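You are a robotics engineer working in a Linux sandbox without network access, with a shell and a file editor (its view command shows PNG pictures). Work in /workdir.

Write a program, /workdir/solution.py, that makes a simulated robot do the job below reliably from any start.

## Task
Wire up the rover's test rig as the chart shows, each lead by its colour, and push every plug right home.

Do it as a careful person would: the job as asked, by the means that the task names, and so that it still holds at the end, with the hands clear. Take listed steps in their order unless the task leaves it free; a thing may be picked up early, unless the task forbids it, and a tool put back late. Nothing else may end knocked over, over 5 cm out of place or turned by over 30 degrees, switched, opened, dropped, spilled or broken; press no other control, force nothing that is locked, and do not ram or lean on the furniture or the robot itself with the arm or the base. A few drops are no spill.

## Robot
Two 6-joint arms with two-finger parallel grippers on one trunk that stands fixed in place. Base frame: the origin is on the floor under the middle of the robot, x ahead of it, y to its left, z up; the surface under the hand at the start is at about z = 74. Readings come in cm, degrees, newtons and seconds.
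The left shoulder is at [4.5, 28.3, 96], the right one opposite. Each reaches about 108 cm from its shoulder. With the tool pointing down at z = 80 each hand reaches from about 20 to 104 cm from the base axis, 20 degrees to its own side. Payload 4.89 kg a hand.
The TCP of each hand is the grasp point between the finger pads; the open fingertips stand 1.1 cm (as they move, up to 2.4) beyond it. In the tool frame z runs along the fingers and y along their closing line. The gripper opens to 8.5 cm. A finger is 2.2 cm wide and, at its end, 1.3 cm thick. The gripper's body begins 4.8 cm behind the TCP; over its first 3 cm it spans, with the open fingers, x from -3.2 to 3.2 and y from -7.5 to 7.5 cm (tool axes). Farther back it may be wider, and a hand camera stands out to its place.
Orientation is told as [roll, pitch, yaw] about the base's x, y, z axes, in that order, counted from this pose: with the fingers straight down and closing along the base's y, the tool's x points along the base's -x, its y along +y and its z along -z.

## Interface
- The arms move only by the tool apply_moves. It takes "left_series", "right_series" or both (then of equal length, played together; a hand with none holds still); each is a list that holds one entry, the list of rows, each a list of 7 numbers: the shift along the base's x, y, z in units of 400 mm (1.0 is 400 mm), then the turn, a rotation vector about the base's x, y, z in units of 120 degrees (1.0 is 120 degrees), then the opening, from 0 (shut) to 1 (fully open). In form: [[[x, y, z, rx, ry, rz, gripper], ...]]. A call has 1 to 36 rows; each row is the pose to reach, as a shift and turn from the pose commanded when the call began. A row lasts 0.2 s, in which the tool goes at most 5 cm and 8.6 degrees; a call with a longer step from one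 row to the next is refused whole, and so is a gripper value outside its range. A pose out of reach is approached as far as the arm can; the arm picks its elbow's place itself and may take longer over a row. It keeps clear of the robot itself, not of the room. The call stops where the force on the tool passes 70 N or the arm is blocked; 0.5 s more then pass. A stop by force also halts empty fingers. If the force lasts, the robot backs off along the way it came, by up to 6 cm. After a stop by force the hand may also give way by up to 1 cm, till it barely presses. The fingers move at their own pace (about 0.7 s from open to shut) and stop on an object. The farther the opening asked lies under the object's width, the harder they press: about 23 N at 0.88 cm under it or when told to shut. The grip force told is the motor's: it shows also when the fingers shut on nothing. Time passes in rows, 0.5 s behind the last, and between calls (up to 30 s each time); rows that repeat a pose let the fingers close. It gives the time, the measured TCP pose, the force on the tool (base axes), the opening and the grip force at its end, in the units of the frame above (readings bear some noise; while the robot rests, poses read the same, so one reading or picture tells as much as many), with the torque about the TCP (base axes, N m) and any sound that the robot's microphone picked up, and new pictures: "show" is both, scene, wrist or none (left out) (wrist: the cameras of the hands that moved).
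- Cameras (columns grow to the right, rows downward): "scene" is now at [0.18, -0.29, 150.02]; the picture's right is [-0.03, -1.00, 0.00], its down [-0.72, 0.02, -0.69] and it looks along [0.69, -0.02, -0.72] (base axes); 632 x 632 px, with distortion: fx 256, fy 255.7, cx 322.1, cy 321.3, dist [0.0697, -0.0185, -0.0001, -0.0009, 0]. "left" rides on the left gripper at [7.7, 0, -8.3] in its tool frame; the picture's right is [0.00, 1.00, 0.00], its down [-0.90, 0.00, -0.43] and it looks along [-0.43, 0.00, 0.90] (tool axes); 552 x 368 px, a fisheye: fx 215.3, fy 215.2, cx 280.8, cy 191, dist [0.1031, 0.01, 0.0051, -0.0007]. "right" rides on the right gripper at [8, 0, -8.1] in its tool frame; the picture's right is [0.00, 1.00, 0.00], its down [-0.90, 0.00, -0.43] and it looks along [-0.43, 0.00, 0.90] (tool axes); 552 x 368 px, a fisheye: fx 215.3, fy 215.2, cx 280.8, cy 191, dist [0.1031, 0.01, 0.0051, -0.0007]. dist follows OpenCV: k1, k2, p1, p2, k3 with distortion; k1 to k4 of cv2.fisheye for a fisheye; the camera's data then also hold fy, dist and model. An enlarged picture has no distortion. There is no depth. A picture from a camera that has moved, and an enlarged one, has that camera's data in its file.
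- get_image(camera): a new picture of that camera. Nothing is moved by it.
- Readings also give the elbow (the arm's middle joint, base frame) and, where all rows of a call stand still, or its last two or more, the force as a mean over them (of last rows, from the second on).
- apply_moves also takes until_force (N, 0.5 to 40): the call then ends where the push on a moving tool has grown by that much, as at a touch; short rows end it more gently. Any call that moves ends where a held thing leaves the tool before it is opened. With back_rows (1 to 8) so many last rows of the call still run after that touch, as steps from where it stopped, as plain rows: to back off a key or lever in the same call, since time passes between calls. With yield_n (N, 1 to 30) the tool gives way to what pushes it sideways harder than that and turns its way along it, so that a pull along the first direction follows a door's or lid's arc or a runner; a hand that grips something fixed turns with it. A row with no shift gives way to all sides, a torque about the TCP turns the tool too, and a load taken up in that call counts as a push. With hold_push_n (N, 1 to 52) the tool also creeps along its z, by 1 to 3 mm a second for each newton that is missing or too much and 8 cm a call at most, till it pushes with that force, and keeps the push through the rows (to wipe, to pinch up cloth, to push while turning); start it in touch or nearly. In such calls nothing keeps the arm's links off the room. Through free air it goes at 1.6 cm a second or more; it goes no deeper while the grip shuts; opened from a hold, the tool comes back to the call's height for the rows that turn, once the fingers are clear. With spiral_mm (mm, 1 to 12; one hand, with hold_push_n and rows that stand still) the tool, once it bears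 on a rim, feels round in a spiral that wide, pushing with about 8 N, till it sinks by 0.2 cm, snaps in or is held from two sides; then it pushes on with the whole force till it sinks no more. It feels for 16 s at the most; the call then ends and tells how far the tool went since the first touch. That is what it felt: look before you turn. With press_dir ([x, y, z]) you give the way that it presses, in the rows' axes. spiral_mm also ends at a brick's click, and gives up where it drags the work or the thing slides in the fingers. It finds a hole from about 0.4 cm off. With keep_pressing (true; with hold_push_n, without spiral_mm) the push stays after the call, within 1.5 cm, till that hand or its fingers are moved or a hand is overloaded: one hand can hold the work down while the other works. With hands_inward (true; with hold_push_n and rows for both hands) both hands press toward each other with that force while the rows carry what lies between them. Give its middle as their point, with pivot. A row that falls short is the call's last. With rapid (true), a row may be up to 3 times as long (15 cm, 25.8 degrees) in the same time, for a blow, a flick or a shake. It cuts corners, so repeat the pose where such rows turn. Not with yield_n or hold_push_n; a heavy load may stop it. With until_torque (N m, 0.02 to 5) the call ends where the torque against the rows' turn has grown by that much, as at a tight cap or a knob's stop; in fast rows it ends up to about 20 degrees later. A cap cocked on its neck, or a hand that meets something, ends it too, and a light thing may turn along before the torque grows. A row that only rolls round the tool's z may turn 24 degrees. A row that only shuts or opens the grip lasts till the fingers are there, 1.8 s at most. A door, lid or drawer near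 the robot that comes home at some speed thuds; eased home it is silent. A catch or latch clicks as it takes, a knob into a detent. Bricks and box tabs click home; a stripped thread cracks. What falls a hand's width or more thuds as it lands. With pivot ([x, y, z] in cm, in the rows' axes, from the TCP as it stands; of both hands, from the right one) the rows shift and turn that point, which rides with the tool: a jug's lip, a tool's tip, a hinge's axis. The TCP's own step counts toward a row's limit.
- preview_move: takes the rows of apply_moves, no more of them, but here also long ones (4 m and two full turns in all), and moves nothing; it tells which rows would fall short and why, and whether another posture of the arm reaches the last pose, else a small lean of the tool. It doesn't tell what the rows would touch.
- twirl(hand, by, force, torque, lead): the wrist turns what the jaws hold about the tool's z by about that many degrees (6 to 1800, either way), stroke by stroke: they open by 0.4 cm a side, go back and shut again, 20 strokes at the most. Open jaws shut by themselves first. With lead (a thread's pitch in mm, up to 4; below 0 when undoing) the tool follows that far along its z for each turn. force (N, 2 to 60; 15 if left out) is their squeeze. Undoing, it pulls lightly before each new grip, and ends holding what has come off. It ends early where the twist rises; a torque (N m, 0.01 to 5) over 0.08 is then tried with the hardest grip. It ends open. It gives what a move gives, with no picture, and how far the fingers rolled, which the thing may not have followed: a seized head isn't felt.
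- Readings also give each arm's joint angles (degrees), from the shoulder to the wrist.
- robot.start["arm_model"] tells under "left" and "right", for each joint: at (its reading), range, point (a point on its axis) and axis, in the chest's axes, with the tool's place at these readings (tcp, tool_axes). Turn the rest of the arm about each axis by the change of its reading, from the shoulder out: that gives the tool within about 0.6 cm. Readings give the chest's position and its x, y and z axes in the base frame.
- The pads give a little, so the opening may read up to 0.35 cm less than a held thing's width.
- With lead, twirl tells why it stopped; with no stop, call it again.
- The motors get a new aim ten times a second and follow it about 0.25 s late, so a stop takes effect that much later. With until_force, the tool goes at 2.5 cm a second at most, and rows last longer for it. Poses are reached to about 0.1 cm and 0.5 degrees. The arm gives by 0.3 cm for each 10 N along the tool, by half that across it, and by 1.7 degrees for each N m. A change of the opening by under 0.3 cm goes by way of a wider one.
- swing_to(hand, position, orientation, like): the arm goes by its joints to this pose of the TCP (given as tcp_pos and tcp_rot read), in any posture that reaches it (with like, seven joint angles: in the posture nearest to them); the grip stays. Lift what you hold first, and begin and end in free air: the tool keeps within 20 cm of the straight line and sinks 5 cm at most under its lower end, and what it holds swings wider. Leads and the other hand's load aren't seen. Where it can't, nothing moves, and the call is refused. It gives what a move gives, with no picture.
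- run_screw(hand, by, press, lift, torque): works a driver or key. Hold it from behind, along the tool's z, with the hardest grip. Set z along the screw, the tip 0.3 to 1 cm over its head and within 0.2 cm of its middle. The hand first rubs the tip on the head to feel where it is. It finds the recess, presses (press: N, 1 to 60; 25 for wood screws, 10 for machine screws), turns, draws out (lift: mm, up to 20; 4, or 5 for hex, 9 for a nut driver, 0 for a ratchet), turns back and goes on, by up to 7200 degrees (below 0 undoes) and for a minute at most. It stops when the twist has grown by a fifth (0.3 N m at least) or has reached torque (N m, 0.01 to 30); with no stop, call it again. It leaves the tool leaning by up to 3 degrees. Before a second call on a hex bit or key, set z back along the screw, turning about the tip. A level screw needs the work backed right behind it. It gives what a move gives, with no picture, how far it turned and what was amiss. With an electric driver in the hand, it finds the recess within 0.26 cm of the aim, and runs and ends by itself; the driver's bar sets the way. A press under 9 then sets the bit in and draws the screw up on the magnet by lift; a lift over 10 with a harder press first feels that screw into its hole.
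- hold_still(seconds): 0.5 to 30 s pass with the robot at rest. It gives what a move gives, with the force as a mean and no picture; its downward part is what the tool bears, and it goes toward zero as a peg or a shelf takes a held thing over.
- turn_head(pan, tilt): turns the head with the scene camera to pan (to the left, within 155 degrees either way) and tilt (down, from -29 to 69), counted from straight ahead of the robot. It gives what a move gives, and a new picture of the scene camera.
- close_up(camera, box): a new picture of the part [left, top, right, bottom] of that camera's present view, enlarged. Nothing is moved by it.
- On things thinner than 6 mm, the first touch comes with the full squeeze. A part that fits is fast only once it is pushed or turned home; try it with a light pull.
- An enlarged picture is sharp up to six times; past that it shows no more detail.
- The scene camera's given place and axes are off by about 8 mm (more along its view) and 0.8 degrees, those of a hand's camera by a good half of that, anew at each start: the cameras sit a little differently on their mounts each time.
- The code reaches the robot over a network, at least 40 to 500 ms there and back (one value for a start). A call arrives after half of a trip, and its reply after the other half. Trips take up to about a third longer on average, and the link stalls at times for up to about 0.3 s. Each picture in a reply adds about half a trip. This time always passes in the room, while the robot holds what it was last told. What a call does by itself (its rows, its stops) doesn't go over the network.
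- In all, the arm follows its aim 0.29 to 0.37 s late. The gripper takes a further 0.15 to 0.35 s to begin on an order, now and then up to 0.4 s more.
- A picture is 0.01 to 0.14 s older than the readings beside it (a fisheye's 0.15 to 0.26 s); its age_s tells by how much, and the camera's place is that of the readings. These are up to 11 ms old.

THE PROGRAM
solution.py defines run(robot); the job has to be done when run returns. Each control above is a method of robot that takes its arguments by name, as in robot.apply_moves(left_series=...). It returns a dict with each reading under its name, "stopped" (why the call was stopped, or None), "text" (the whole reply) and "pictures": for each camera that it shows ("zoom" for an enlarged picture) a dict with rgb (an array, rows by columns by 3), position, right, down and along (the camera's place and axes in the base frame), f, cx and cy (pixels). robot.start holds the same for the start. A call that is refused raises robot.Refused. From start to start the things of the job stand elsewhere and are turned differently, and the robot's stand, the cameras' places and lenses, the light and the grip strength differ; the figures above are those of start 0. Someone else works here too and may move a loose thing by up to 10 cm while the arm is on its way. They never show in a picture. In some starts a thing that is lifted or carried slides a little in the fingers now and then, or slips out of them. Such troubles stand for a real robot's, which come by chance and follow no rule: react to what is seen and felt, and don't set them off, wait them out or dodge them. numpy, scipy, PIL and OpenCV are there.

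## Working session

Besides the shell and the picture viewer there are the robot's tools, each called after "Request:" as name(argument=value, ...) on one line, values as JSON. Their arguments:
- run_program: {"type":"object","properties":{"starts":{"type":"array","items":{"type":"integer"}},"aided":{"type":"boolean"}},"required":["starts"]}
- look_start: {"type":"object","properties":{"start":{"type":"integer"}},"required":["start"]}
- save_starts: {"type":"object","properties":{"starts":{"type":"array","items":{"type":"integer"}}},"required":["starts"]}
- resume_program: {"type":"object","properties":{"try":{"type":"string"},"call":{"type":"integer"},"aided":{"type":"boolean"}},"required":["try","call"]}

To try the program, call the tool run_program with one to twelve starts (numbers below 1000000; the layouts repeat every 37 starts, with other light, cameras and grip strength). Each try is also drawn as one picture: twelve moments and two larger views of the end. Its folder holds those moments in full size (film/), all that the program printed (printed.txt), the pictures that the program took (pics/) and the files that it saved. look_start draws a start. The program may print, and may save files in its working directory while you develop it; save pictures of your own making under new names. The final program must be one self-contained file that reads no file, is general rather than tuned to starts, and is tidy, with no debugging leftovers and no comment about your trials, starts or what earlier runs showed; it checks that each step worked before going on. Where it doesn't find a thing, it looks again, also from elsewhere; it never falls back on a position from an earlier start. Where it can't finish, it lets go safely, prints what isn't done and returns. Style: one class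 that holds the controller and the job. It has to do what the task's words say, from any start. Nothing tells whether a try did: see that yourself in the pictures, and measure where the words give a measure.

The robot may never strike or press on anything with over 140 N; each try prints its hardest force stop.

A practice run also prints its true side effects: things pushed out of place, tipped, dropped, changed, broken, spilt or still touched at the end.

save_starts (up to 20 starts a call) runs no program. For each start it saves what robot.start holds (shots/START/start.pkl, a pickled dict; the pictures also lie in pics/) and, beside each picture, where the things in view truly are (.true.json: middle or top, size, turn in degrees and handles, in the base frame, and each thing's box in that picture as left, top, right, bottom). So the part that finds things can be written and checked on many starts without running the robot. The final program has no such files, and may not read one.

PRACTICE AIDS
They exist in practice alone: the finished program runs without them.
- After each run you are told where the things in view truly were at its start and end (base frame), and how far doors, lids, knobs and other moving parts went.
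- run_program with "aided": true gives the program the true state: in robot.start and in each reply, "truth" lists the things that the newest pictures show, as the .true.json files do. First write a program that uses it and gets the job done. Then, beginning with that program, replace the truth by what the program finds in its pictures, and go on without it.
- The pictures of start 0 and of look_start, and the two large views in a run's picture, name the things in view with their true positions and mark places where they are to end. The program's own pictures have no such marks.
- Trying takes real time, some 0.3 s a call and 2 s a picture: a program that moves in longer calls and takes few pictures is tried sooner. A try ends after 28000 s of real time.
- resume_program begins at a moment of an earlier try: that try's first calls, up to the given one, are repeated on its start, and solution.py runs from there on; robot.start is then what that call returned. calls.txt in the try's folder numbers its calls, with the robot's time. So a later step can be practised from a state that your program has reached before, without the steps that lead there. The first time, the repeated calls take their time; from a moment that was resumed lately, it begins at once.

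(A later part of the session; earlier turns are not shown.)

```bash
cd /workdir/dev && cat job.py
```

```text
class Wiring:
    """Plugs each lead of the test rig into the two sockets that the chart gives for its colour."""

    def __init__(self, robot):
        self.robot = robot
        self.state = dict(robot.start)
        self.grip = {hand: 1.0 for hand in SIDE}
        self.heard = ''
        self.rig = np.zeros(4)
        self.mount = {camera: np.zeros(6) for camera in ('left', 'right', 'scene')}
        self.lens = {camera: self.as_view(picture) for camera, picture in robot.start['pictures'].items()}
        self.eye = {}
        for hand in SIDE:
            place, axes = self.pose(hand)
            self.eye[hand] = ((self.lens[hand]['position'] - place) @ axes, self.lens[hand]['axes'] @ axes)
        self.sightings = []
        self.grey = {}
        self.table = None
        self.plugs = {}
        self.seated = set()
        self.failures = dict.fromkeys(SOCKETS, 0)
        self.misses = dict.fromkeys(SOCKETS, 0)
        self.drawn = dict.fromkeys(SOCKETS, 0)

    # Moving

    def in_rig(self, place):
        return (np.asarray(place, float) - self.rig[:3]) @ turn(yaw=self.rig[3])

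    def pose(self, hand):
        axes = turn(yaw=-self.rig[3]) @ turn(*self.state[hand + '_tcp_rot']) @ DOWNWARD
        return self.in_rig(self.state[hand + '_tcp_pos']), axes

    def gap(self, hand):
        return self.state[hand + '_finger_gap']

    def force(self, hand):
        return np.array(self.state[hand + '_contact_force']) @ turn(yaw=self.rig[3])

    def reach_left(self, hand, place, axes):
        """By how much a hand could reach beyond this pose."""
        axis = np.add(self.robot.start['arm_model'][hand]['point'][0], self.robot.start['chest position'])
        return REACH - np.linalg.norm((place - WRIST * axes[:, 2] - self.in_rig(axis))[..., :2], axis=-1)

    def choose_hand(self, *poses):
        """The hand and the least lean that reach all these (place, yaw) pairs, or None."""
        for lean in (0, 7, 14):
            spare = {hand: min(self.reach_left(hand, place, tool_axes(yaw, lean)) for place, yaw in poses)
                     for hand in SIDE}
            if max(spare.values()) > 0:
                return max(spare, key=spare.get), lean
        return None

    def play(self, hand, rows, **options):
        """Play rows of shift, turn and opening; tell whether they ran to their end."""
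        to_base = turn(yaw=self.rig[3])
        for first in range(0, len(rows), 36):
            part = np.array(rows[first:first + 36], float)
            before = np.array(rows[first - 1], float) if first else np.zeros(7)
            spin = Rotation.from_rotvec(part[:, 3:6], degrees=True) * Rotation.from_rotvec(-before[3:6], degrees=True)
            part[:, :3] = (part[:, :3] - before[:3]) @ to_base.T / 40
            part[:, 3:6] = spin.as_rotvec(degrees=True) @ to_base.T / 120
            reply = self.robot.apply_moves(**{hand + '_series': [part.tolist()]}, **options)
            self.state.update(reply)
            self.heard += ''.join(line for line in reply['text'].split('\n') if line.startswith('heard'))
            if reply['stopped']:
                return False
        return True

    def move(self, hand, *path, axes=None, gap=None, step=3.0, rest=0, **options):
        """Go through the points of a path in straight lines, turning to the given axes on its longest leg."""
        place, now = self.pose(hand)
        if gap is not None:
            self.grip[hand] = gap / 8.5
        spin = np.zeros(3) if axes is None else Rotation.from_matrix(axes @ now.T).as_rotvec(degrees=True)
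        corners = np.array([place, *(path or [place])], float) - place
        legs = np.diff(corners, axis=0)
        turning = int(np.argmax(np.linalg.norm(legs * [1, 1, 0.01], axis=1)))
        rows = []
        for k, leg in enumerate(legs):
            count = np.ceil(max(1, np.linalg.norm(leg) / step, np.linalg.norm(spin) / 7 * (k == turning)))
            rows += [[*(corners[k] + share * leg), *(spin * np.clip(k - turning + share, 0, 1)), self.grip[hand]]
                     for share in np.arange(1, count + 1) / count]
        return self.play(hand, rows + rows[-1:] * rest, **options)

    def shift(self, hand, by, **options):
        return self.move(hand, self.pose(hand)[0] + by, **options)

    def settle(self, hand, place, axes):
        """Take out what a move has left undone; tell whether the hand is there."""
        for _ in range(3):
            now, now_axes = self.pose(hand)
            miss = np.linalg.norm(place - now)
            if miss > 1.5 or (miss < 0.04 and Rotation.from_matrix(axes @ now_axes.T).magnitude() < 0.008):
                break
            self.move(hand, place, axes=axes, step=0.5, rest=1)
        return np.linalg.norm(place - self.pose(hand)[0]) < 0.2

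    def travel(self, hand, place, axes, height=10.0, **options):
        """Go to a pose, keeping at least so high over the table on the way."""
        ends = [end + (height - end[2]) * UP for end in (self.pose(hand)[0], place) if end[2] < height - 0.1]
        return self.move(hand, *ends, place, axes=axes, **options)

    def park(self, hand):
        place = self.in_rig([52.0, 46.0 * SIDE[hand], TABLE_Z + 26])
        if np.linalg.norm(place - self.pose(hand)[0]) > 2:
            self.travel(hand, place, tool_axes(), height=14, step=4.5)

    def take_hand(self, hand):
        """Leave the space over the table to one hand."""
        for other in SIDE:
            if other != hand:
                self.park(other)

    # Looking

    @staticmethod
    def as_view(picture):
        u, _, v = np.linalg.svd(np.array([picture['right'], picture['down'], picture['along']], float))
        return dict(picture, axes=u @ v, position=np.array(picture['position'], float))

    def close_up(self, camera, places):
        """An enlarged picture that holds the given points, in the base frame and with the camera's given pose."""
        lens = from_rig(self.lens[camera], self.rig)
        if camera in SIDE:
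            (place, axes), (offset, own) = self.pose(camera), self.eye[camera]
            lens.update(position=place + axes @ offset, axes=own @ axes.T)
        pixels = project(remount(lens, self.mount[camera]), places)
        size = np.array(lens['rgb'].shape[1::-1])
        low = np.clip(pixels.min(0), 0, size - 30)
        high = np.clip(pixels.max(0), low + 30, size)
        reply = self.robot.close_up(camera=camera, box=[int(edge) for edge in (*low, *high)])
        return self.as_view(reply['pictures']['zoom'])

    def look(self, camera, places):
        return from_rig(remount(self.close_up(camera, places), self.mount[camera]), self.rig)

    def look_at_grip(self, hand):
        place, axes = self.pose(hand)
        return self.look(hand, place + np.array([[-4.2, 0, -1], [3.2, 0, 2.3], [0, 2.4, 2], [0, -2.4, 2]]) @ axes.T)

    # Finding the rig

    def find_rig(self):
        """Find the rig, then measure it together with the way each camera sits on its mount."""
        for pan in (None, 0, 25, -25):
            if pan is not None:
                self.lens['scene'] = self.as_view(self.robot.turn_head(pan=pan, tilt=45)['pictures']['scene'])
            rig = spot_rig(self.as_view(self.robot.get_image(camera='scene')['pictures']['scene']))
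            if rig is not None:
                self.rig, self.mount, self.sightings = rig, dict.fromkeys(self.mount, np.zeros(6)), []
                if all(self.calibrate(hand) for hand in SIDE) and len({s for *_, seen in self.sightings for s in seen}) > 7:
                    self.sight('scene', [mouth('GPS unit') + 4 * LEFT, mouth('12 V unit') - 4 * LEFT], 3.6, 0.08)
                    return True
        return False

    def calibrate(self, hand):
        side, seen = SIDE[hand], 0
        offset, own = self.eye[hand]
        for along, roll, pitch, yaw, away in ((2, 0, -30, 0, 22), (2, 0, -20, -30, 19), (2, 22, -15, 0, 19),
                                              (8, 0, -38, 0, 18), (12, 0, -5, 0, 18), (18, -22, -20, 25, 20)):
            axes = turn(roll * side, pitch, yaw * side) @ DOWNWARD
            right, down, ahead = own @ axes.T
            target = np.array([0, along * side, SOCKET_Z])
            self.travel(hand, target - away * ahead - axes @ offset, axes, height=8, rest=2)
            seen += self.sight(hand, target + 0.55 * away * np.array([right, -right, down, -down]), 1.2 if seen else 3.2)
        self.park(hand)
        return seen >= 4

    def sight(self, camera, places, reach, least=0.25):
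        """Find sockets in a new picture, and fit the rig's pose and the cameras' mounts to all that were seen."""
        picture = self.close_up(camera, places)
        found = find_sockets(from_rig(remount(picture, self.mount[camera]), self.rig), reach, least)
        if len(found) < (4 if reach > 1.5 else 2):
            return False
        sightings = self.sightings + [(camera, picture, found)]
        split = lambda x: dict(zip(self.mount, x[4:].reshape(-1, 6)))

        def misfit(x):
            errors = [project(from_rig(remount(view, split(x)[name]), x[:4]), [*map(mouth, seen)]) - [*seen.values()]
                      for name, view, seen in sightings]
            return np.r_[np.concatenate(errors).ravel(), 0.5 * x[4:], 0.3 * (x[2] - TABLE_Z)]

        rough = least_squares(misfit, np.concatenate([self.rig, *self.mount.values()])).x
        fitted = least_squares(misfit, rough, loss='cauchy', f_scale=0.7).x
        if abs(split(fitted)[camera]).max() > (1.8 if camera in SIDE else 4):
            return False
        self.rig, self.mount, self.sightings = fitted[:4], split(fitted), sightings
        return True

    # Finding the plugs

    def survey(self):
        """Map the table from the head, with both hands out of the way, and tell each empty socket its plug."""
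        self.take_hand(None)
        view = self.look('scene', points([0, 0, -26, -26], [34, -42, 34, -42], 0))
        self.table = plan_view(view, (-33, -48), (0, 40), 0.125)
        self.grey = self.grey or dict.fromkeys(SIDE, self.table['grey'])
        last_seen = [dict(self.plugs[socket], score=0) for socket in self.loose() if self.plugs[socket]['place'][2] < 1]
        self.plugs = {}
        for colour in CHART:
            found = find_plugs(self.table, colour, self.seated)
            if sum(plug['score'] > 0.6 for plug in found) > len(self.empty(colour)):
                self.seated -= {socket for socket in CHART[colour] if socket in self.seated and not self.inspect(socket)}
            if len(found) < len(self.empty(colour)):
                found += self.search(colour) + [plug for plug in last_seen if plug['colour'] == colour]
                found.sort(key=lambda plug: -plug['score'])
                found = found[:1] + [plug for plug in found if distance(plug, found[0]) > 1.5]
            self.pair_up(colour, found)

    def search(self, colour):
        """Look for a lead's loose plugs with the hands, from over each part of the table."""
        found = []
        for along in (22, 6, -12, -30):
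            middle = np.array([-13.0, along, 0])
            hand, lean = self.choose_hand((middle, 0)) or (None, 0)
            if hand:
                self.take_hand(hand)
                self.travel(hand, middle + [5, 0, 22], tool_axes(0, lean), gap=8.5, step=4.5, rest=2)
                view = self.look(hand, put(zone((-15, 13), (-15, 15), 0, 2), middle, 0))
                plan = plan_view(view, middle[:2] - [20, 16], middle[:2] + [13, 16], 0.1)
                found += find_plugs(plan, colour, self.seated)
        return found

    def empty(self, colour):
        return [socket for socket in CHART[colour] if socket not in self.seated]

    def loose(self):
        return [socket for socket in self.plugs if socket not in self.seated]

    def pair_up(self, colour, found):
        """Share a lead's loose plugs out among its empty sockets, so that it doesn't cross itself."""
        self.plugs.update({socket: dict(colour=colour, place=seat(socket), yaw=0.0)
                           for socket in CHART[colour] if socket in self.seated})
        sockets = self.empty(colour)
        found = sorted(found[:len(sockets)], key=lambda plug: -plug['place'][1])
        if len(found) == 1:
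            sockets.sort(key=lambda socket: abs(SOCKETS[socket] - found[0]['place'][1]))
        self.plugs.update(zip(sockets, found))

    # Planning. A cable that is laid over a loose plug, or a plug close beside it, keeps the fingers from it.

    def solids(self, socket):
        """Points of all plugs but this socket's, with the stiff ends of the seated ones' cables."""
        body, tail = zone((-1.5, 1.5), (-0.9, 0.9), 0, 0.3), lambda length: zone((-length, 2.3), (-0.3, 0.3), 0, 0.3)
        shapes = [put(np.vstack([body, tail(3.7 if name in self.seated else 2.4)]), plug['place'], plug['yaw'])
                  for name, plug in self.plugs.items() if name != socket]
        return np.vstack([np.empty((0, 3)), *shapes])

    def best_grip(self, socket):
        """The place and yaw at which the fingers have most room round a loose plug, and the room they have."""
        plug, solids, offers = self.plugs[socket], self.solids(socket), []
        for along, across, twist in GRIPS:
            place, yaw = plug['place'] + turn(yaw=plug['yaw']) @ [along, across, 0], facing(plug['yaw']) + twist
            room = slack(place, yaw, OPEN, solids)
            offers.append((min(room, 0.3) + 0.2 * along - 0.4 * abs(across) - 0.012 * abs(twist), place, yaw, room))
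        return max(offers, key=lambda offer: offer[0])[1:]

    def hemmed_in(self, socket):
        return self.best_grip(socket)[2] < -0.1

    def harm(self, first, later):
        """What speaks against plugging in the lead of one colour before that of another."""
        own, others = ([self.plugs[name] for name in self.loose() if LEAD[name] == colour] for colour in (first, later))
        cost = sum(crowding(socket, plug) + 0.5 * covering(socket, plug) for socket in self.empty(first) for plug in others)
        for plug in own:
            cost += 0.6 * ramp(cables_at(self.table, plug)[later][0], 0.2, 0.7)
            cost += 0.3 * sum(distance(plug, other) < 3.2 for other in others)
        return cost + 0.2 * min(self.failures[socket] for socket in CHART[first]) + 2 - len(own)

    def risk_to_partner(self, socket):
        """How likely a lead's other end is to be hemmed in once this end is plugged in."""
        if PARTNER[socket] not in self.loose():
            return 0
        plug, other = self.plugs[socket], self.plugs[PARTNER[socket]]
        push = (SOCKETS[socket] - plug['place'][1]) * np.sign(other['place'][1] - plug['place'][1])
        return (sum(crowding(name, other) for name in self.seated | {socket}) + 0.5 * ramp(other['place'][0], -7, -4)
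                + 0.08 * max(push, 0))

    def next_socket(self):
        """The socket to fill next, or None. A lead that is begun or troublesome is finished before any other."""
        hopeful = [socket for socket in self.loose() if self.failures[socket] < 12]
< truncated lines 284-396 >
...t = self.free_spot(socket, 0, hand, lean)
        self.travel(hand, spot + 6 * UP, tool_axes(0, lean), height=6.5, step=0.5, until_force=6)
        self.move(hand, axes=turn(roll=-46 * SIDE[hand]) @ tool_axes(0, lean))
        self.shift(hand, -6 * UP, step=0.4, until_force=3)
        self.shift(hand, 0.5 * UP)
        self.move(hand, gap=2.4)
        self.shift(hand, 4 * UP - 5 * self.pose(hand)[1][:, 2])

    def tow(self, hand, lean, socket):
        """Draw a plug by its own cable away from the rig and the other plugs. Each new try takes hold farther from it."""
        plug, solids = self.plugs[socket], self.solids(socket)
        behind = put(points(-5, 0, 0), plug['place'], facing(plug['yaw']))
        _, plan = self.overlook(hand, lean, behind, facing(plug['yaw']), 12.5)
        own, others = plan['tint'][plug['colour']], foreign(plan, plug['colour'])
        fingers = zone((-1.2, 1.2), (-1.9, 1.9), 0)
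        flanks, between = fingers[abs(fingers[:, 1]) > 0.6], fingers[abs(fingers[:, 1]) < 0.8]
        choices = []
        for k, (place, yaw) in list(enumerate(trace_cable(plan, plug)))[3:]:
            on = lambda image, shape: read(plan, image, put(shape + place[2] * UP, place, yaw)).mean()
            cost = (10 * on(others, between) + 14 * max(on(others, fingers + lift * UP) for lift in (0, 2.5))
                    + 5 * on(own, flanks) + 2 * (1 - on(own, zone((-1, 1), (0, 0), 0)))
                    + 0.04 * abs(k - 14 * (self.failures[socket] % 3)))
            reached = self.reach_left(hand, place, tool_axes(facing(yaw), lean)) > 0
            if reached and cost < 5 and slack(place, yaw, 1.4, solids) > 0.2:
                choices.append((cost, k, place, yaw))
        _, k, place, yaw = min(choices, default=(None,) * 4)
        if choices and self.pinch(hand, place, tool_axes(facing(yaw), lean), 0.06, gap=1.1):
            if self.gap(hand) > 0.1:
                self.pull(hand, socket, yaw, np.clip(plug['place'][0] + 11.5 + 0.1 * k, 4.5, 9))
            self.let_go(hand, gap=1.4)

    def pull(self, hand, socket, yaw, length):
        """Pull a pinched cable that lies at this yaw backward, and aside to where its plug has room."""
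        place, solids = self.plugs[socket]['place'], self.solids(socket)
        homeward = np.sign(SOCKETS[socket] - place[1])
        aside = max(np.arange(-4, 4.1, 0.5) * homeward,
                    key=lambda by: min(slack(place + by * LEFT, 0, OPEN, solids), 1) - 0.1 * abs(by) + 0.03 * by * homeward)
        here, axes = self.pose(hand)
        swing = -np.clip(yaw / 2, -25, 25)
        start, back = here + UP + aside * LEFT, -length * turn(yaw=np.clip(yaw, -90, 90) + swing)[:, 0]
        self.move(hand, here + UP, start + 0.4 * back, start + back, axes=turn(yaw=swing) @ axes, step=0.4, until_force=4)
        self.shift(hand, -0.7 * UP, step=0.3, until_force=3)

    def brush(self, hand, lean, socket, plan):
        """Come down beside the cables that run over a plug, and push them aside with the backs of the opening fingers."""
        plug, height = self.plugs[socket], 2 * BODY[2] + 0.17
        middle, yaw, _ = self.best_grip(socket)
        entry = plug['place'] + turn(yaw=plug['yaw']) @ way_in(plan, plug, self.solids(socket))
        self.move(hand, gap=0)
        if not self.lower(hand, entry, tool_axes(yaw, lean), height, 0):
            return False
        self.move(hand, tips_at(middle, tool_axes(yaw, lean), height), gap=0, step=0.15, until_force=4)
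        self.move(hand, gap=OPEN)
        self.refine(hand, plug, self.look_at_grip(hand), [0.5, 0.4, 0, 0, 0, 8])
        middle, yaw, _ = self.best_grip(socket)
        self.settle(hand, tips_at(middle, tool_axes(yaw, lean), height), tool_axes(yaw, lean))
        return True

    def grasp(self, hand, lean, socket):
        """Take a loose plug by its body, and give how it sits in the fingers. If that fails, free it for later."""
        plan, seen = self.hover(hand, lean, socket)
        plug = self.plugs[socket]
        self.misses[socket] += 1
        if not seen or self.hemmed_in(socket) or self.misses[socket] > 2:
            if seen or self.misses[socket] > 1:
                self.misses[socket] = 0
                self.tow(hand, lean, socket)
            return None
        tangled = np.max(list(cables_at(plan, plug).values())) > 0.3
        if tangled and not self.brush(hand, lean, socket, plan):
            return None
        middle, yaw, _ = self.best_grip(socket)
        if not self.pinch(hand, middle, tool_axes(yaw, lean), 0.48 if tangled else 0.14):
            return None
        place, axes = self.pose(hand)
        held = ((plug['place'] - place) @ axes * [1, 0, 1], tool_axes(0, lean).T)
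        if 1.05 < self.gap(hand) <= 1.55:
            self.topple(hand, lean, socket)
            return None
        if self.holds(hand) and facing(plug['yaw']) == plug['yaw']:
            view = self.look_at_grip(hand)
            held = self.refit(hand, plug['colour'], held, view)
            if tangled:
                plan = plan_view(view, plug['place'][:2] - 6, plug['place'][:2] + 6, 0.06)
                held = held if max(lengths[0] for lengths in cables_at(plan, plug).values()) < 0.8 else None
        if not held or not self.holds(hand):
            self.let_go(hand)
            return None
        if tangled:
            back = place + 0.3 * UP - 2.5 * turn(yaw=plug['yaw'])[:, 0]
            self.move(hand, place + 0.3 * UP, back, step=0.4, until_force=3)
        self.misses[socket] = 0
        return held

    def draw_back(self, socket):
        """Tow a loose plug away from the rig."""
        self.drawn[socket] += 1
        hand, lean = self.choose_hand((self.plugs[socket]['place'], facing(self.plugs[socket]['yaw']))) or (None, 0)
        if hand and self.hover(hand, lean, socket)[1]:
            self.tow(hand, lean, socket)

    def fetch(self, socket):
        """Take a loose plug to its socket, or to a better place if it can't go there at once. Tell if it is home."""
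        lying = (self.plugs[socket]['place'], facing(self.plugs[socket]['yaw']))
        direct = self.choose_hand(lying, (seat(socket), 0))
        hand, lean = direct or self.choose_hand(lying) or (None, 0)
        held = hand and self.grasp(hand, lean, socket)
        if held:
            plug, axes = self.plugs[socket], self.pose(hand)[1]
            yaw = 0 if facing(plug['yaw']) == plug['yaw'] else np.copysign(80, plug['yaw'])
            if yaw or not direct or not self.insert(hand, socket, held):
                self.lay_down(hand, self.free_spot(socket, yaw, hand, lean), turn(yaw=yaw - plug['yaw']) @ axes)
        return socket in self.seated

    # Plugging in

    def refit(self, hand, colour, held, view):
        """How the plug sits in the fingers now, given how it sat before: its place and axes in the tool's frame."""
        place, axes = self.pose(hand)
        expected = (place + axes @ held[0], axes @ held[1])
        fit = fit_plug(view, colour, self.grey[hand], *expected, [0.2, 0.15, 0, 0, 0, 0])
        slid = fit_plug(view, colour, self.grey[hand], *expected, [0.5, 0.12, 0.6, 0, 22, 0])
        if slid['fit'] > fit['fit'] + 0.08 or abs(fit['change'][0]) > 0.3:
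            fit = slid
        return ((fit['place'] - place) @ axes, axes.T @ fit['axes']) if fit['fit'] > 0.45 else None

    def insert(self, hand, socket, held):
        """Carry the held plug to its socket and push it home. If that fails, the plug stays clear of the socket."""
        colour, target = LEAD[socket], mouth(socket)
        before = lambda gap: target - (BODY[0] + TIP[colour] + gap) * AHEAD - held[1].T @ held[0]
        if not self.travel(hand, before(1.6), held[1].T, height=6.7, step=0.5, until_force=6):
            return False
        for attempt in range(4):
            self.settle(hand, before(1.6), held[1].T)
            view = self.look_at_grip(hand)
            held = self.holds(hand) and self.refit(hand, colour, held, view)
            if not held or not -0.15 < held[1][2, 0] < 0.5:
                return False
            seen = find_socket(view, socket, 0.45)
            if seen is not None:
                target = mouth(socket) + (seen - mouth(socket)) * [0, 1, 0.5]
            gap = 0.4 if attempt else 0.3
            self.move(hand, before(gap), axes=held[1].T, step=0.5, until_force=8)
            if not self.settle(hand, before(gap), held[1].T):
                return False
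            self.heard = ''
            if attempt:
                ahead = turn(yaw=self.rig[3]) @ AHEAD
                self.move(hand, rest=2, hold_push_n=17, spiral_mm=5, press_dir=ahead.tolist())
            else:
                self.move(hand, before(-TIP[colour] - 0.5), step=0.15, until_force=16)
            place, axes = self.pose(hand)
            depth = (place + axes @ (held[0] + held[1][:, 0] * (BODY[0] + TIP[colour])))[0]
            if ('snap' in self.heard or depth > 0.55) and self.press_home(hand):
                self.let_go(hand)
                self.seated.add(socket)
                self.failures[socket] = 0
                return True
            self.shift(hand, -1.8 * AHEAD, step=0.3)
            self.move(hand, before(1.6), axes=held[1].T, step=0.5)
        return False

    def press(self, hand, push):
        """Push the held plug against its stop with this force, and take the load off it again."""
        self.shift(hand, 1.5 * AHEAD, step=0.1, until_force=max(4, push + min(self.force(hand)[0], 0)))
        for _ in range(2):
            if np.linalg.norm(self.force(hand)) > 2.5:
                self.shift(hand, self.force(hand) * [0.015, 0.015, 0.025], rest=1)

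    def press_home(self, hand):
        """Press the held plug harder till it snaps in, and once more after that. Tell if it snapped."""
        for push in (20, 26, 32):
            snapped = 'snap' in self.heard
            self.press(hand, push)
            if snapped:
                break
        return 'snap' in self.heard

    def inspect(self, socket):
        """Look at the plug in a socket. Gives its pose and how that differs from home, or None if it has come out."""
        hand, _ = self.choose_hand((seat(socket), 0))
        self.take_hand(hand)
        self.travel(hand, seat(socket) + [-2.5, 0, 6.5], tool_axes(0, 28), height=11, gap=OPEN, step=4.5, rest=2)
        view = self.look(hand, seat(socket) + points([2.5, -6, 0, 0], [0, 0, 3.5, -3.5], 0))
        fit = fit_plug(view, LEAD[socket], self.grey[hand], seat(socket), np.eye(3),
                       [0.4, 0.12, 0.05, 0, 6, 5], pivot=BODY[0])
        return fit if fit['fit'] > 0.4 else None

    def is_home(self, socket, tolerance):
        fit = self.inspect(socket)
        if not fit:
            self.seated.discard(socket)
        return fit and fit['change'][0] > -tolerance and abs(fit['change'][4:]).max() < 35 * tolerance

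    def push_again(self, socket, anew):
        """Push the plug in a socket against its stop. If it had come loose, or if so asked, plug it in anew."""
        fit = self.inspect(socket)
        hand, lean = self.choose_hand((seat(socket), 0))
        if fit and self.pinch(hand, (fit['place'] + seat(socket)) / 2, tool_axes(0, lean), fit['place'][2] - 0.5):
            before = self.pose(hand)[0]
            self.press(hand, 22)
            place, axes = self.pose(hand)
            if not anew and (place - before)[0] < 0.25:
                self.let_go(hand)
            elif self.pull_out(hand, socket) and not self.insert(hand, socket, ((seat(socket) - place) @ axes, axes.T)):
                self.lay_down(hand, self.free_spot(socket, 0, hand, lean), tool_axes(0, lean))

    def pull_out(self, hand, socket):
        """Draw the held plug out of its socket and tell if it came. If it doesn't, leave it there pushed home."""
        if self.shift(hand, -3 * AHEAD, step=0.2, until_force=30):
            self.seated.discard(socket)
            return True
        self.press(hand, 24)
        self.let_go(hand)
        return False

    def unplug(self, socket):
        """Take a plug out of its socket again and lay it down."""
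        hand, lean = self.choose_hand((seat(socket), 0))
        self.take_hand(hand)
        self.travel(hand, seat(socket) + 7 * UP, tool_axes(0, lean), gap=OPEN, step=4.5, rest=2)
        if self.pinch(hand, seat(socket), tool_axes(0, lean), SOCKET_Z - 0.5) and self.pull_out(hand, socket):
            self.lay_down(hand, self.free_spot(socket, 0, hand, lean), tool_axes(0, lean))

    def in_the_way(self, socket):
        """A seated plug that has to come out because this socket's plug can't be got past it, or None."""
        plug = self.plugs[socket]
        nearest = min(self.seated, key=lambda name: distance(self.plugs[name], plug), default=None)
        stuck = self.failures[socket] % 6 >= (3 if self.hemmed_in(socket) else 5)
        return nearest if nearest and stuck and distance(self.plugs[nearest], plug) < 7 else None

    # The job

    def secure(self):
        """Push every plug once more, as work beside it may have eased it out, and look at each. Tell if none came out."""
        doubtful = plugged = [socket for socket in SOCKETS if socket in self.seated]
        for tolerance in (0.18, 0.25, 0.32):
            for socket in doubtful:
                self.push_again(socket, anew=doubtful is not plugged)
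            doubtful = [socket for socket in plugged if socket in self.seated and not self.is_home(socket, tolerance)]
            if not doubtful or not self.seated.issuperset(plugged):
                return self.seated.issuperset(plugged)
        self.seated.difference_update(doubtful)
        return True

    def wire(self):
        for _ in range(70):
            self.survey()
            socket = self.next_socket()
            if socket is None:
                if self.secure():
                    return
            elif self.endangered(socket):
                self.draw_back(self.endangered(socket))
            elif self.in_the_way(socket):
                self.unplug(self.in_the_way(socket))
                self.failures[socket] += 1
            elif not self.fetch(socket):
                self.failures[socket] += 1

    def do_job(self):
        try:
            self.take_hand(None)
            if self.find_rig():
                self.wire()
            else:
                print('The rig was not found.')
        except self.robot.Refused as refusal:
            print('A move was refused:', refusal)
        for hand in SIDE:
            if self.grip[hand] == 0:
                self.shift(hand, (2.6 - self.pose(hand)[0][2]) * UP, step=0.4, until_force=3)
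                self.let_go(hand)
            self.park(hand)
        missing = [f'{LEAD[socket]} lead in {socket}' for socket in SOCKETS if socket not in self.seated]
        print('Not done: ' + ', '.join(missing) if missing else 'All ten plugs are home.')


def run(robot):
    Wiring(robot).do_job()
```

```bash
cd /workdir/dev && sed -n 280,400p job.py
```

```text
    def next_socket(self):
        """The socket to fill next, or None. A lead that is begun or troublesome is finished before any other."""
        hopeful = [socket for socket in self.loose() if self.failures[socket] < 12]
        begun = [socket for socket in hopeful if PARTNER[socket] in self.seated or self.failures[socket] > 3]
        if begun or not hopeful:
            return max(begun, key=self.failures.get, default=None)
        colours = [colour for colour in CHART if set(CHART[colour]).intersection(hopeful)]
        harms = {pair: self.harm(*pair) for pair in permutations(colours, 2)}
        order = min(permutations(colours), key=lambda order: sum(harms[pair] for pair in combinations(order, 2)))
        return min((socket for socket in hopeful if LEAD[socket] == order[0]),
                   key=lambda name: self.risk_to_partner(name) + 0.3 * self.hemmed_in(name) + 0.1 * self.failures[name])

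    def endangered(self, socket):
        """A loose plug near the rig that should be drawn back before this socket is filled, or None."""
        for name in sorted(self.loose(), key=lambda name: -self.plugs[name]['place'][0]):
            plug = self.plugs[name]
            risk = (self.risk_to_partner(socket) if name == PARTNER[socket]
                    else sum(crowding(empty, plug) for empty in self.empty(LEAD[socket])))
            if name != socket and plug['place'][0] > -8 and risk > 0.3 and self.drawn[name] < 3:
                return name
        return None

    def free_spot(self, socket, yaw, hand, lean):
        """A clear place on the table for this socket's plug, within this hand's reach and one's for the socket."""
        plug = self.plugs[socket]
        spots = zone((-20, -9), (-40, 32), BODY[2], 1.0)
        clutter = np.max(list(around(self.table, plug, 'tint').values()), axis=0)
        room = zone((-2.5, 3.0), (-3.2, 3.2), 0.4, 0.2) @ turn(yaw=yaw).T
        cost = 12 * read(self.table, clutter, spots[:, None] * [1, 1, 0] + room).mean(1)
        cost += 0.04 * np.linalg.norm(spots - plug['place'], axis=1) + 0.02 * np.linalg.norm(spots - seat(socket), axis=1)
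        cost += 10 * (self.reach_left(hand, spots, tool_axes(yaw, lean)) < 0)
        cost += 2 * np.array([self.choose_hand((spot, yaw), (seat(socket), 0)) is None for spot in spots])
        if PARTNER[socket] in self.plugs:
            apart = spots - self.plugs[PARTNER[socket]]['place']
            cost += 0.5 * np.maximum(np.linalg.norm(apart, axis=1) - 26, 0)
            cost += ramp(apart[:, 1] * np.sign(SOCKETS[socket] - SOCKETS[PARTNER[socket]]), 5, 0)
        return spots[np.argmin(cost)]

    # Handling a plug

    def overlook(self, hand, lean, place, yaw, height):
        """A hand's view of the table at and behind a place, from so high over it, and the plan view of that."""
        self.take_hand(hand)
        self.travel(hand, place + height * UP, tool_axes(yaw, lean), height=9, gap=OPEN, step=4.5, rest=2)
        view = self.look(hand, put(height * points([0.47, -1.53, 0, 0], [0, 0, 0.88, -0.88], 0), place, yaw))
        plan = plan_view(view, place[:2] - 1.65 * height, place[:2] + 1.65 * height, 0.007 * height)
        self.grey[hand] = plan['grey']
        return view, plan

    def hover(self, hand, lean, socket):
        """Look at a loose plug from close above and note how it lies now. Gives the plan view and if it shows the plug."""
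        for _ in range(3):
            plug = self.plugs[socket]
            yaw = facing(plug['yaw'])
            view, plan = self.overlook(hand, lean, plug['place'], yaw, 8.5)
            found = min(find_plugs(plan, plug['colour'], self.seated), key=lambda one: distance(one, plug), default=None)
            if found is None or distance(found, plug) > 4:
                return plan, self.refine(hand, plug, view, [0.4, 0.4, 0, 0, 0, 6])
            self.plugs[socket] = found
            if distance(found, plug) < 1.2 and abs(facing(found['yaw']) - yaw) < 20:
                self.refine(hand, found, view, [0.2, 0.2, 0, 0, 0, 4])
                return plan, True
        return plan, False

    def refine(self, hand, plug, view, spread):
        """Measure a lying plug's place and yaw on its outline, seen from behind. Tell whether the view shows that."""
        if facing(plug['yaw']) != plug['yaw']:
            return False
        fit = fit_plug(view, plug['colour'], self.grey[hand], plug['place'], turn(yaw=plug['yaw']), spread)
        if fit['fit'] > 0.48:
            plug.update(place=fit['place'], yaw=plug['yaw'] + fit['change'][5])
        return fit['fit'] > 0.48

    def lower(self, hand, place, axes, clearance, gap):
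        """Bring the fingertips down over a point till they are so high above the table. Tell whether they got there."""
        goal = tips_at(place, axes, clearance)
        if self.pose(hand)[0][2] > goal[2] + 2:
            above = goal + 2.8 * UP
            if self.travel(hand, above, axes, height=min(self.pose(hand)[0][2], 9), gap=gap, step=0.5, until_force=8):
                self.settle(hand, above, axes)
        if np.linalg.norm((self.pose(hand)[0] - goal)[:2]) < 0.5 and np.linalg.norm(self.force(hand)) < 6:
            self.move(hand, goal, axes=axes, gap=gap, step=0.4, until_force=4)
        if np.linalg.norm(self.pose(hand)[0] - goal) > 0.45:
            self.let_go(hand, gap)
            return False
        return True

    def pinch(self, hand, place, axes, clearance, gap=OPEN):
        """Shut the fingers round a point, with their tips so high above the table."""
        return self.lower(hand, place, axes, clearance, gap) and self.move(hand, gap=0)

    def holds(self, hand):
        return 1.55 < self.gap(hand) < 2.05

    def let_go(self, hand, gap=OPEN):
        """Open the fingers and lift them clear, giving way to a cable that hangs on them till it drops off."""
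        self.move(hand, gap=gap)
        for _ in range(5):
            risen = self.shift(hand, (18 - self.pose(hand)[0][2]) * UP, step=0.5, rest=2, until_force=3)
            place, pull = self.pose(hand)[0], self.force(hand) * [1, 1, 0]
            if np.linalg.norm(pull) > 2 or (not risen and place[2] > 7):
                pull += AHEAD * (place[0] < -7)
                self.shift(hand, 2 * pull / max(np.linalg.norm(pull), 1), step=0.4, until_force=3)
            elif risen:
                break

    def lay_down(self, hand, place, axes):
        """Carry the held plug over a place, lower it till it touches the table and let go."""
        if self.holds(hand):
            self.travel(hand, place * [1, 1, 0] + 6.5 * UP, axes, height=6.5, step=0.5, until_force=6)
            self.shift(hand, (tips_at(place, axes, 0.15) - self.pose(hand)[0]) * UP, step=0.3, until_force=3)
        self.let_go(hand)

    def topple(self, hand, lean, socket):
        """Lay a plug that was grasped on its edge down flat."""
        spot = self.free_spot(socket, 0, hand, lean)
        self.travel(hand, spot + 6 * UP, tool_axes(0, lean), height=6.5, step=0.5, until_force=6)
        self.move(hand, axes=turn(roll=-46 * SIDE[hand]) @ tool_axes(0, lean))
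        self.shift(hand, -6 * UP, step=0.4, until_force=3)
        self.shift(hand, 0.5 * UP)
```

```bash
cd /workdir/dev && cat dbg.py; cat story.py; python3 story.py 021_start91 40:58
```

```text
import pickle, sys, traceback
np.set_printoptions(precision=2,suppress=True,linewidth=250)
LOG=open('log.txt','w',buffering=1)
def fmt(a):
    if isinstance(a,dict):
        if 'tint' in a or 'rgb' in a: return '<pic>'
        if 'yaw' in a: return '%s%s y%.0f s%.2f'%(a['colour'][0],a['place'][:2],a['yaw'],a.get('score',9))
        if 'fit' in a: return 'fit%.2f %s'%(a['fit'],a['change'])
        return '{'+' '.join('%s:%s'%(k,fmt(v)) for k,v in a.items())+'}'
    if isinstance(a,(tuple,list)): return '('+' '.join(map(fmt,a))+')'
    if isinstance(a,np.ndarray) and a.size>12: return '<arr>'
    if isinstance(a,np.ndarray) and a.shape==(3,3): return 'R%s'%Rotation.from_matrix(a if a[2,2]>0 else a@DOWNWARD).as_euler('xyz',degrees=True).round(1)
    if isinstance(a,float): return '%.2f'%a
    return str(a)
class Spy:
    def __init__(s,robot,w): s.r=robot; s.w=w; s.start=robot.start; s.Refused=robot.Refused; s.calls=0
    def __getattr__(s,name):
        def call(**k):
            r=getattr(s.r,name)(**k); s.calls+=1
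            if r.get('truth'): s.w.tr=r['truth']
            heard=[l for l in r['text'].split('\n') if l.startswith('heard')]
            if name=='apply_moves':
                h='left' if 'left_series' in k else 'right'; s.w.state.update(r)
                opts={a:b for a,b in k.items() if 'series' not in a and a!='press_dir'}
                if r['stopped'] or heard or 'spiral_mm' in k or k.get('until_force',0)>9:
                    s.w.log('     mv',h[0],opts,s.w.pose(h),'F',s.w.force(h),'gap',s.w.gap(h),str(r['stopped'])[:110],*heard)
            return r
        return call
class Dbg(Wiring):
    n=0; tr=None; nf=[]
    def __init__(s,robot): Wiring.__init__(s,Spy(robot,s))
    def log(s,*a): print('%4.0f c%d'%(s.state['time_s'],s.robot.calls),*map(fmt,a),file=LOG)
    def true_plugs(s):
        out=[]
        for t in s.tr or []:
            if t['name'].endswith(' plug'):
                c=t['name'].split()[0]; y=t.get('yaw',0)+90
                out.append(dict(colour=c,yaw=y-s.rig[3],score=t.get('tilt',0),place=s.in_rig(np.array(t['centre'])+turn(yaw=y)[:,0]*(0.5-TIP[c]/2))))
        return out
    def near(s,c,p):
        T=[t for t in s.true_plugs() if t['colour']==c]
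        if not T: return ''
        t=min(T,key=lambda t:np.linalg.norm(t['place']-p))
        return 'err%s tyaw%.0f tilt%.0f'%(p-t['place'],t['yaw'],t['score'])
    def look(s,camera,places):
        v=Wiring.look(s,camera,places); s.n+=1
        f=sys._getframe(1); tag=f.f_code.co_name
        if tag in('look_at_grip','overlook'): tag=f.f_back.f_code.co_name
        d=dict(v,camera=camera,plugs=s.true_plugs(),tcp={h:s.pose(h) for h in SIDE},seated=set(s.seated),rig=s.rig,grey=dict(s.grey),rgb=cv2.imencode('.png',v['rgb'])[1])
        pickle.dump(d,open('%03d_%s.pkl'%(s.n,tag),'wb')); s.log('   pic',s.n,tag)
        return v
    def close_up(s,camera,places):
        v=Wiring.close_up(s,camera,places)
        if CALIB:
            s.n+=1; pickle.dump(dict(v,camera=camera,rig=s.rig.copy(),mount=dict(s.mount),rgb=cv2.imencode('.png',v['rgb'])[1]),open('%03d_sight.pkl'%s.n,'wb'))
        return v
    def wire(s):
        if not CALIB: Wiring.wire(s)
    def sight(s,camera,*a):
        r=Wiring.sight(s,camera,*a)
        if camera=='scene' or not r or CALIB: s.log('sight',camera,r,len(s.sightings[-1][2]) if r else 0,s.rig,s.mount)
        return r
    def survey(s):
        Wiring.survey(s); L=[s.plugs[k] for k in s.loose()]
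        e=[min([np.linalg.norm((t['place']-p['place'])[:2]) for t in s.true_plugs() if t['colour']==p['colour']],default=-1) for p in L]
        s.log('survey',len(s.seated),L,np.array(e).round(1))
    def fetch(s,k):
        s.log('PLAN',(k,),s.plugs[k],{'risk':float(s.risk_to_partner(k)),'room':float(s.best_grip(k)[2])})
        r=Wiring.fetch(s,k); s.log('  fetch ->',r); s.nf=s.nf+([] if r else [k]); return r
    def harm(s,a,b): return Wiring.harm(s,b,a) if STRESS else Wiring.harm(s,a,b)
    def push_again(s,k,anew):
        s.log('PUSH_AGAIN',k,anew); Wiring.push_again(s,k,anew or (RESEAT and k not in s.done)); s.done=s.done+(k,); s.log('  push_again ->',k in s.seated)
    done=()
    def endangered(s,k): return None if STRESS else Wiring.endangered(s,k)
    def hover(s,hand,lean,socket):
        r=Wiring.hover(s,hand,lean,socket); p=s.plugs[socket]
        if r[1]: s.log('  hover',hand,lean,p,s.near(p['colour'],p['place']),{c:l for c,l in cables_at(r[0],p).items() if l.max()>.1},'hem'*bool(s.hemmed_in(socket)),'grip',(s.best_grip(socket)[0]-p['place'])@turn(yaw=p['yaw']),float(s.best_grip(socket)[1]),float(s.best_grip(socket)[2]))
        else: s.log('  hover lost')
        return r
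    def refit(s,hand,colour,held,view):
        r=Wiring.refit(s,hand,colour,held,view); p,A=s.pose(hand)
        s.log('  refit',r,s.near(colour,p+A@r[0]) if r else '')
        return r
def _wrap(name,pre):
    def f(s,*a,**k):
        if pre: s.log(name.upper(),*a,*k.values())
        r=getattr(Wiring,name)(s,*a,**k)
        s.log('  '+name,*([] if pre else a),'->',r,*([s.gap(a[0]),s.pose(a[0])[0]] if name in('pinch','press_home') else []))
        return r
    setattr(Dbg,name,f)
for n in ('tow','brush','lay_down','topple','search','inspect','draw_back','unplug','pull'): _wrap(n,1)
for n in ('pinch','free_spot','press_home'): _wrap(n,0)
def _wrapf(name):
    g=globals()[name]
    def f(*a,**k):
        r=g(*a,**k)
        if sys._getframe(1).f_code.co_name!='find_sockets' and W[0].table is not None: W[0].log('     '+name,r if name=='fit_plug' or r is None else r-mouth(a[1]))
        return r
    globals()[name]=f
W=[None]
_wrapf('fit_plug'); _wrapf('find_socket')
_way=way_in
def way_in(*a): r=_way(*a); W[0].log('   way',r); return r
STRESS=True
CALIB=False
RESEAT=True
def run(robot):
    W[0]=w=Dbg(robot)
    try: w.do_job()
    except Exception: w.log(traceback.format_exc()); print(traceback.format_exc()[-600:]); return
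    w.look('scene',points([0,0,-26,-26],[34,-42,34,-42],0))
    w.log('END',w.failures,[(t['colour'][0],t['place'],round(t['yaw']),t['score']) for t in w.true_plugs()])
    print('t=%.0f'%w.state['time_s'],w.nf)
exec(open('/workdir/dev/tl.py').read())
import glob
def ortho(v,low=(-27,-38),high=(4,30),cell=.14,z=.65):
    g=points(np.arange(low[0],high[0],cell)[:,None],np.arange(low[1],high[1],cell),z)
    return np.clip(sample(v['rgb'],project(v,g))[::-1,::-1]*1.4,0,255).astype(np.uint8)
if __name__=='__main__':
    F=sorted(glob.glob('/workdir/runs/%s/*_survey.pkl'%sys.argv[1]))+glob.glob('/workdir/runs/%s/*_run.pkl'%sys.argv[1])
    F=eval('F[%s]'%sys.argv[2]) if len(sys.argv)>2 else F
    sheet([ortho(lv(f)) for f in F],'/workdir/dev/o.png',cols=4,labels=[f.split('/')[-1][:3] for f in F])Traceback (most recent call last):
  File "/workdir/dev/story.py", line 9, in <module>
    sheet([ortho(lv(f)) for f in F],'/workdir/dev/o.png',cols=4,labels=[f.split('/')[-1][:3] for f in F])
    ~~~~~^^^^^^^^^^^^^^^^^^^^^^^^^^^^^^^^^^^^^^^^^^^^^^^^^^^^^^^^^^^^^^^^^^^^^^^^^^^^^^^^^^^^^^^^^^^^^^^^
  File "/workdir/dev/lib.py", line 40, in sheet
    H=max(t.shape[0] for t in T); W=max(t.shape[1] for t in T)
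ValueError: max() iterable argument is empty
```

```bash
cd /workdir/dev && python3 story.py 021_start91 4:20; sed -n '/PLAN (RADIO unit)/,$p' ../runs/021_start91/log.txt | grep -n -A40 'y\[-11.38 -11.62\]' | head -90 | cut -c1-230
```

```text
123: 789 c330 survey 5 (w[-8.12 12.5 ] y12 s0.76 w[-6.75  7.12] y15 s0.87 y[-11.38 -11.62] y54 s0.77 g[-6.88  1.25] y24 s0.78 g[-4.5  -2.25] y18 s0.78) [0.1 0.2 0.2 0.2 0.2]
124: 789 c330 PLAN (RADIO unit) y[-11.38 -11.62] y54 s0.77 {risk:0.00 room:5.66}
125- 794 c332    pic 53 hover
126- 794 c332      fit_plug fit0.53 [ 0.08  0.02  0.   -0.   -0.    0.02]
127- 794 c332   hover right 0 y[-11.56 -11.54] y51 s0.82 err[ 0.04  0.05 -0.09] tyaw51 tilt88 {red:[0.74 1.15]}  grip [-0.12  0.    0.  ] 51.02 5.85
128- 794 c332 TOW right 0 RADIO unit
129- 798 c334    pic 54 tow
130- 817 c340   pinch right [-21.8  -13.74   0.2 ] R[  0.   0. -60.] 0.06 -> True 0.32 [-21.7  -13.67   2.46]
131- 817 c340 PULL right RADIO unit -59.98 4.50
132- 823 c342   pull -> None
133- 832 c344   tow -> None
134- 832 c344   fetch -> False
135- 835 c346    pic 55 survey
136- 835 c346 SEARCH yellow
137- 839 c348    pic 56 search
138- 842 c350    pic 57 search
139- 849 c353    pic 58 search
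140- 852 c355    pic 59 search
141- 852 c355   search -> ()
142- 852 c355 survey 5 (w[-8.12 12.5 ] y12 s0.77 w[-6.75  7.12] y15 s0.87 y[-11.56 -11.54] y51 s0.00 g[-6.75  1.25] y21 s0.74 g[-4.38 -2.12] y21 s0.77) [ 0.1  0.2 15.3  0.2  0.2]
143- 852 c355 PLAN (RADIO unit) y[-11.56 -11.54] y51 s0.00 {risk:0.00 room:5.85}
144- 856 c357    pic 60 hover
145- 856 c357      fit_plug fit0.00 [0. 0. 0. 0. 0. 0.]
146- 856 c357   hover lost
147- 856 c357   fetch -> False
148- 861 c359    pic 61 survey
149- 861 c359 SEARCH yellow
150- 865 c361    pic 62 search
151- 868 c363    pic 63 search
152- 875 c366    pic 64 search
153- 878 c368    pic 65 search
154- 878 c368   search -> ()
155- 878 c368 survey 5 (w[-8.12 12.62] y15 s0.76 w[-6.75  7.12] y15 s0.86 y[-11.56 -11.54] y51 s0.00 g[-6.75  1.25] y21 s0.72 g[-4.25 -2.12] y18 s0.76) [ 0.2  0.2 15.3  0.2  0.3]
156- 878 c368 PLAN (RADIO unit) y[-11.56 -11.54] y51 s0.00 {risk:0.00 room:5.85}
157- 882 c370    pic 66 hover
158- 882 c370      fit_plug fit0.00 [0. 0. 0. 0. 0. 0.]
159- 882 c370   hover lost
160- 882 c370 TOW right 0 RADIO unit
161- 886 c372    pic 67 tow
162- 905 c378   pinch right [-16.91 -18.15   0.2 ] R[ 0.  0. 51.] 0.06 -> True 0.00 [-16.85 -18.09   2.46]
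163- 914 c380   tow -> None
164- 914 c380   fetch -> False
```

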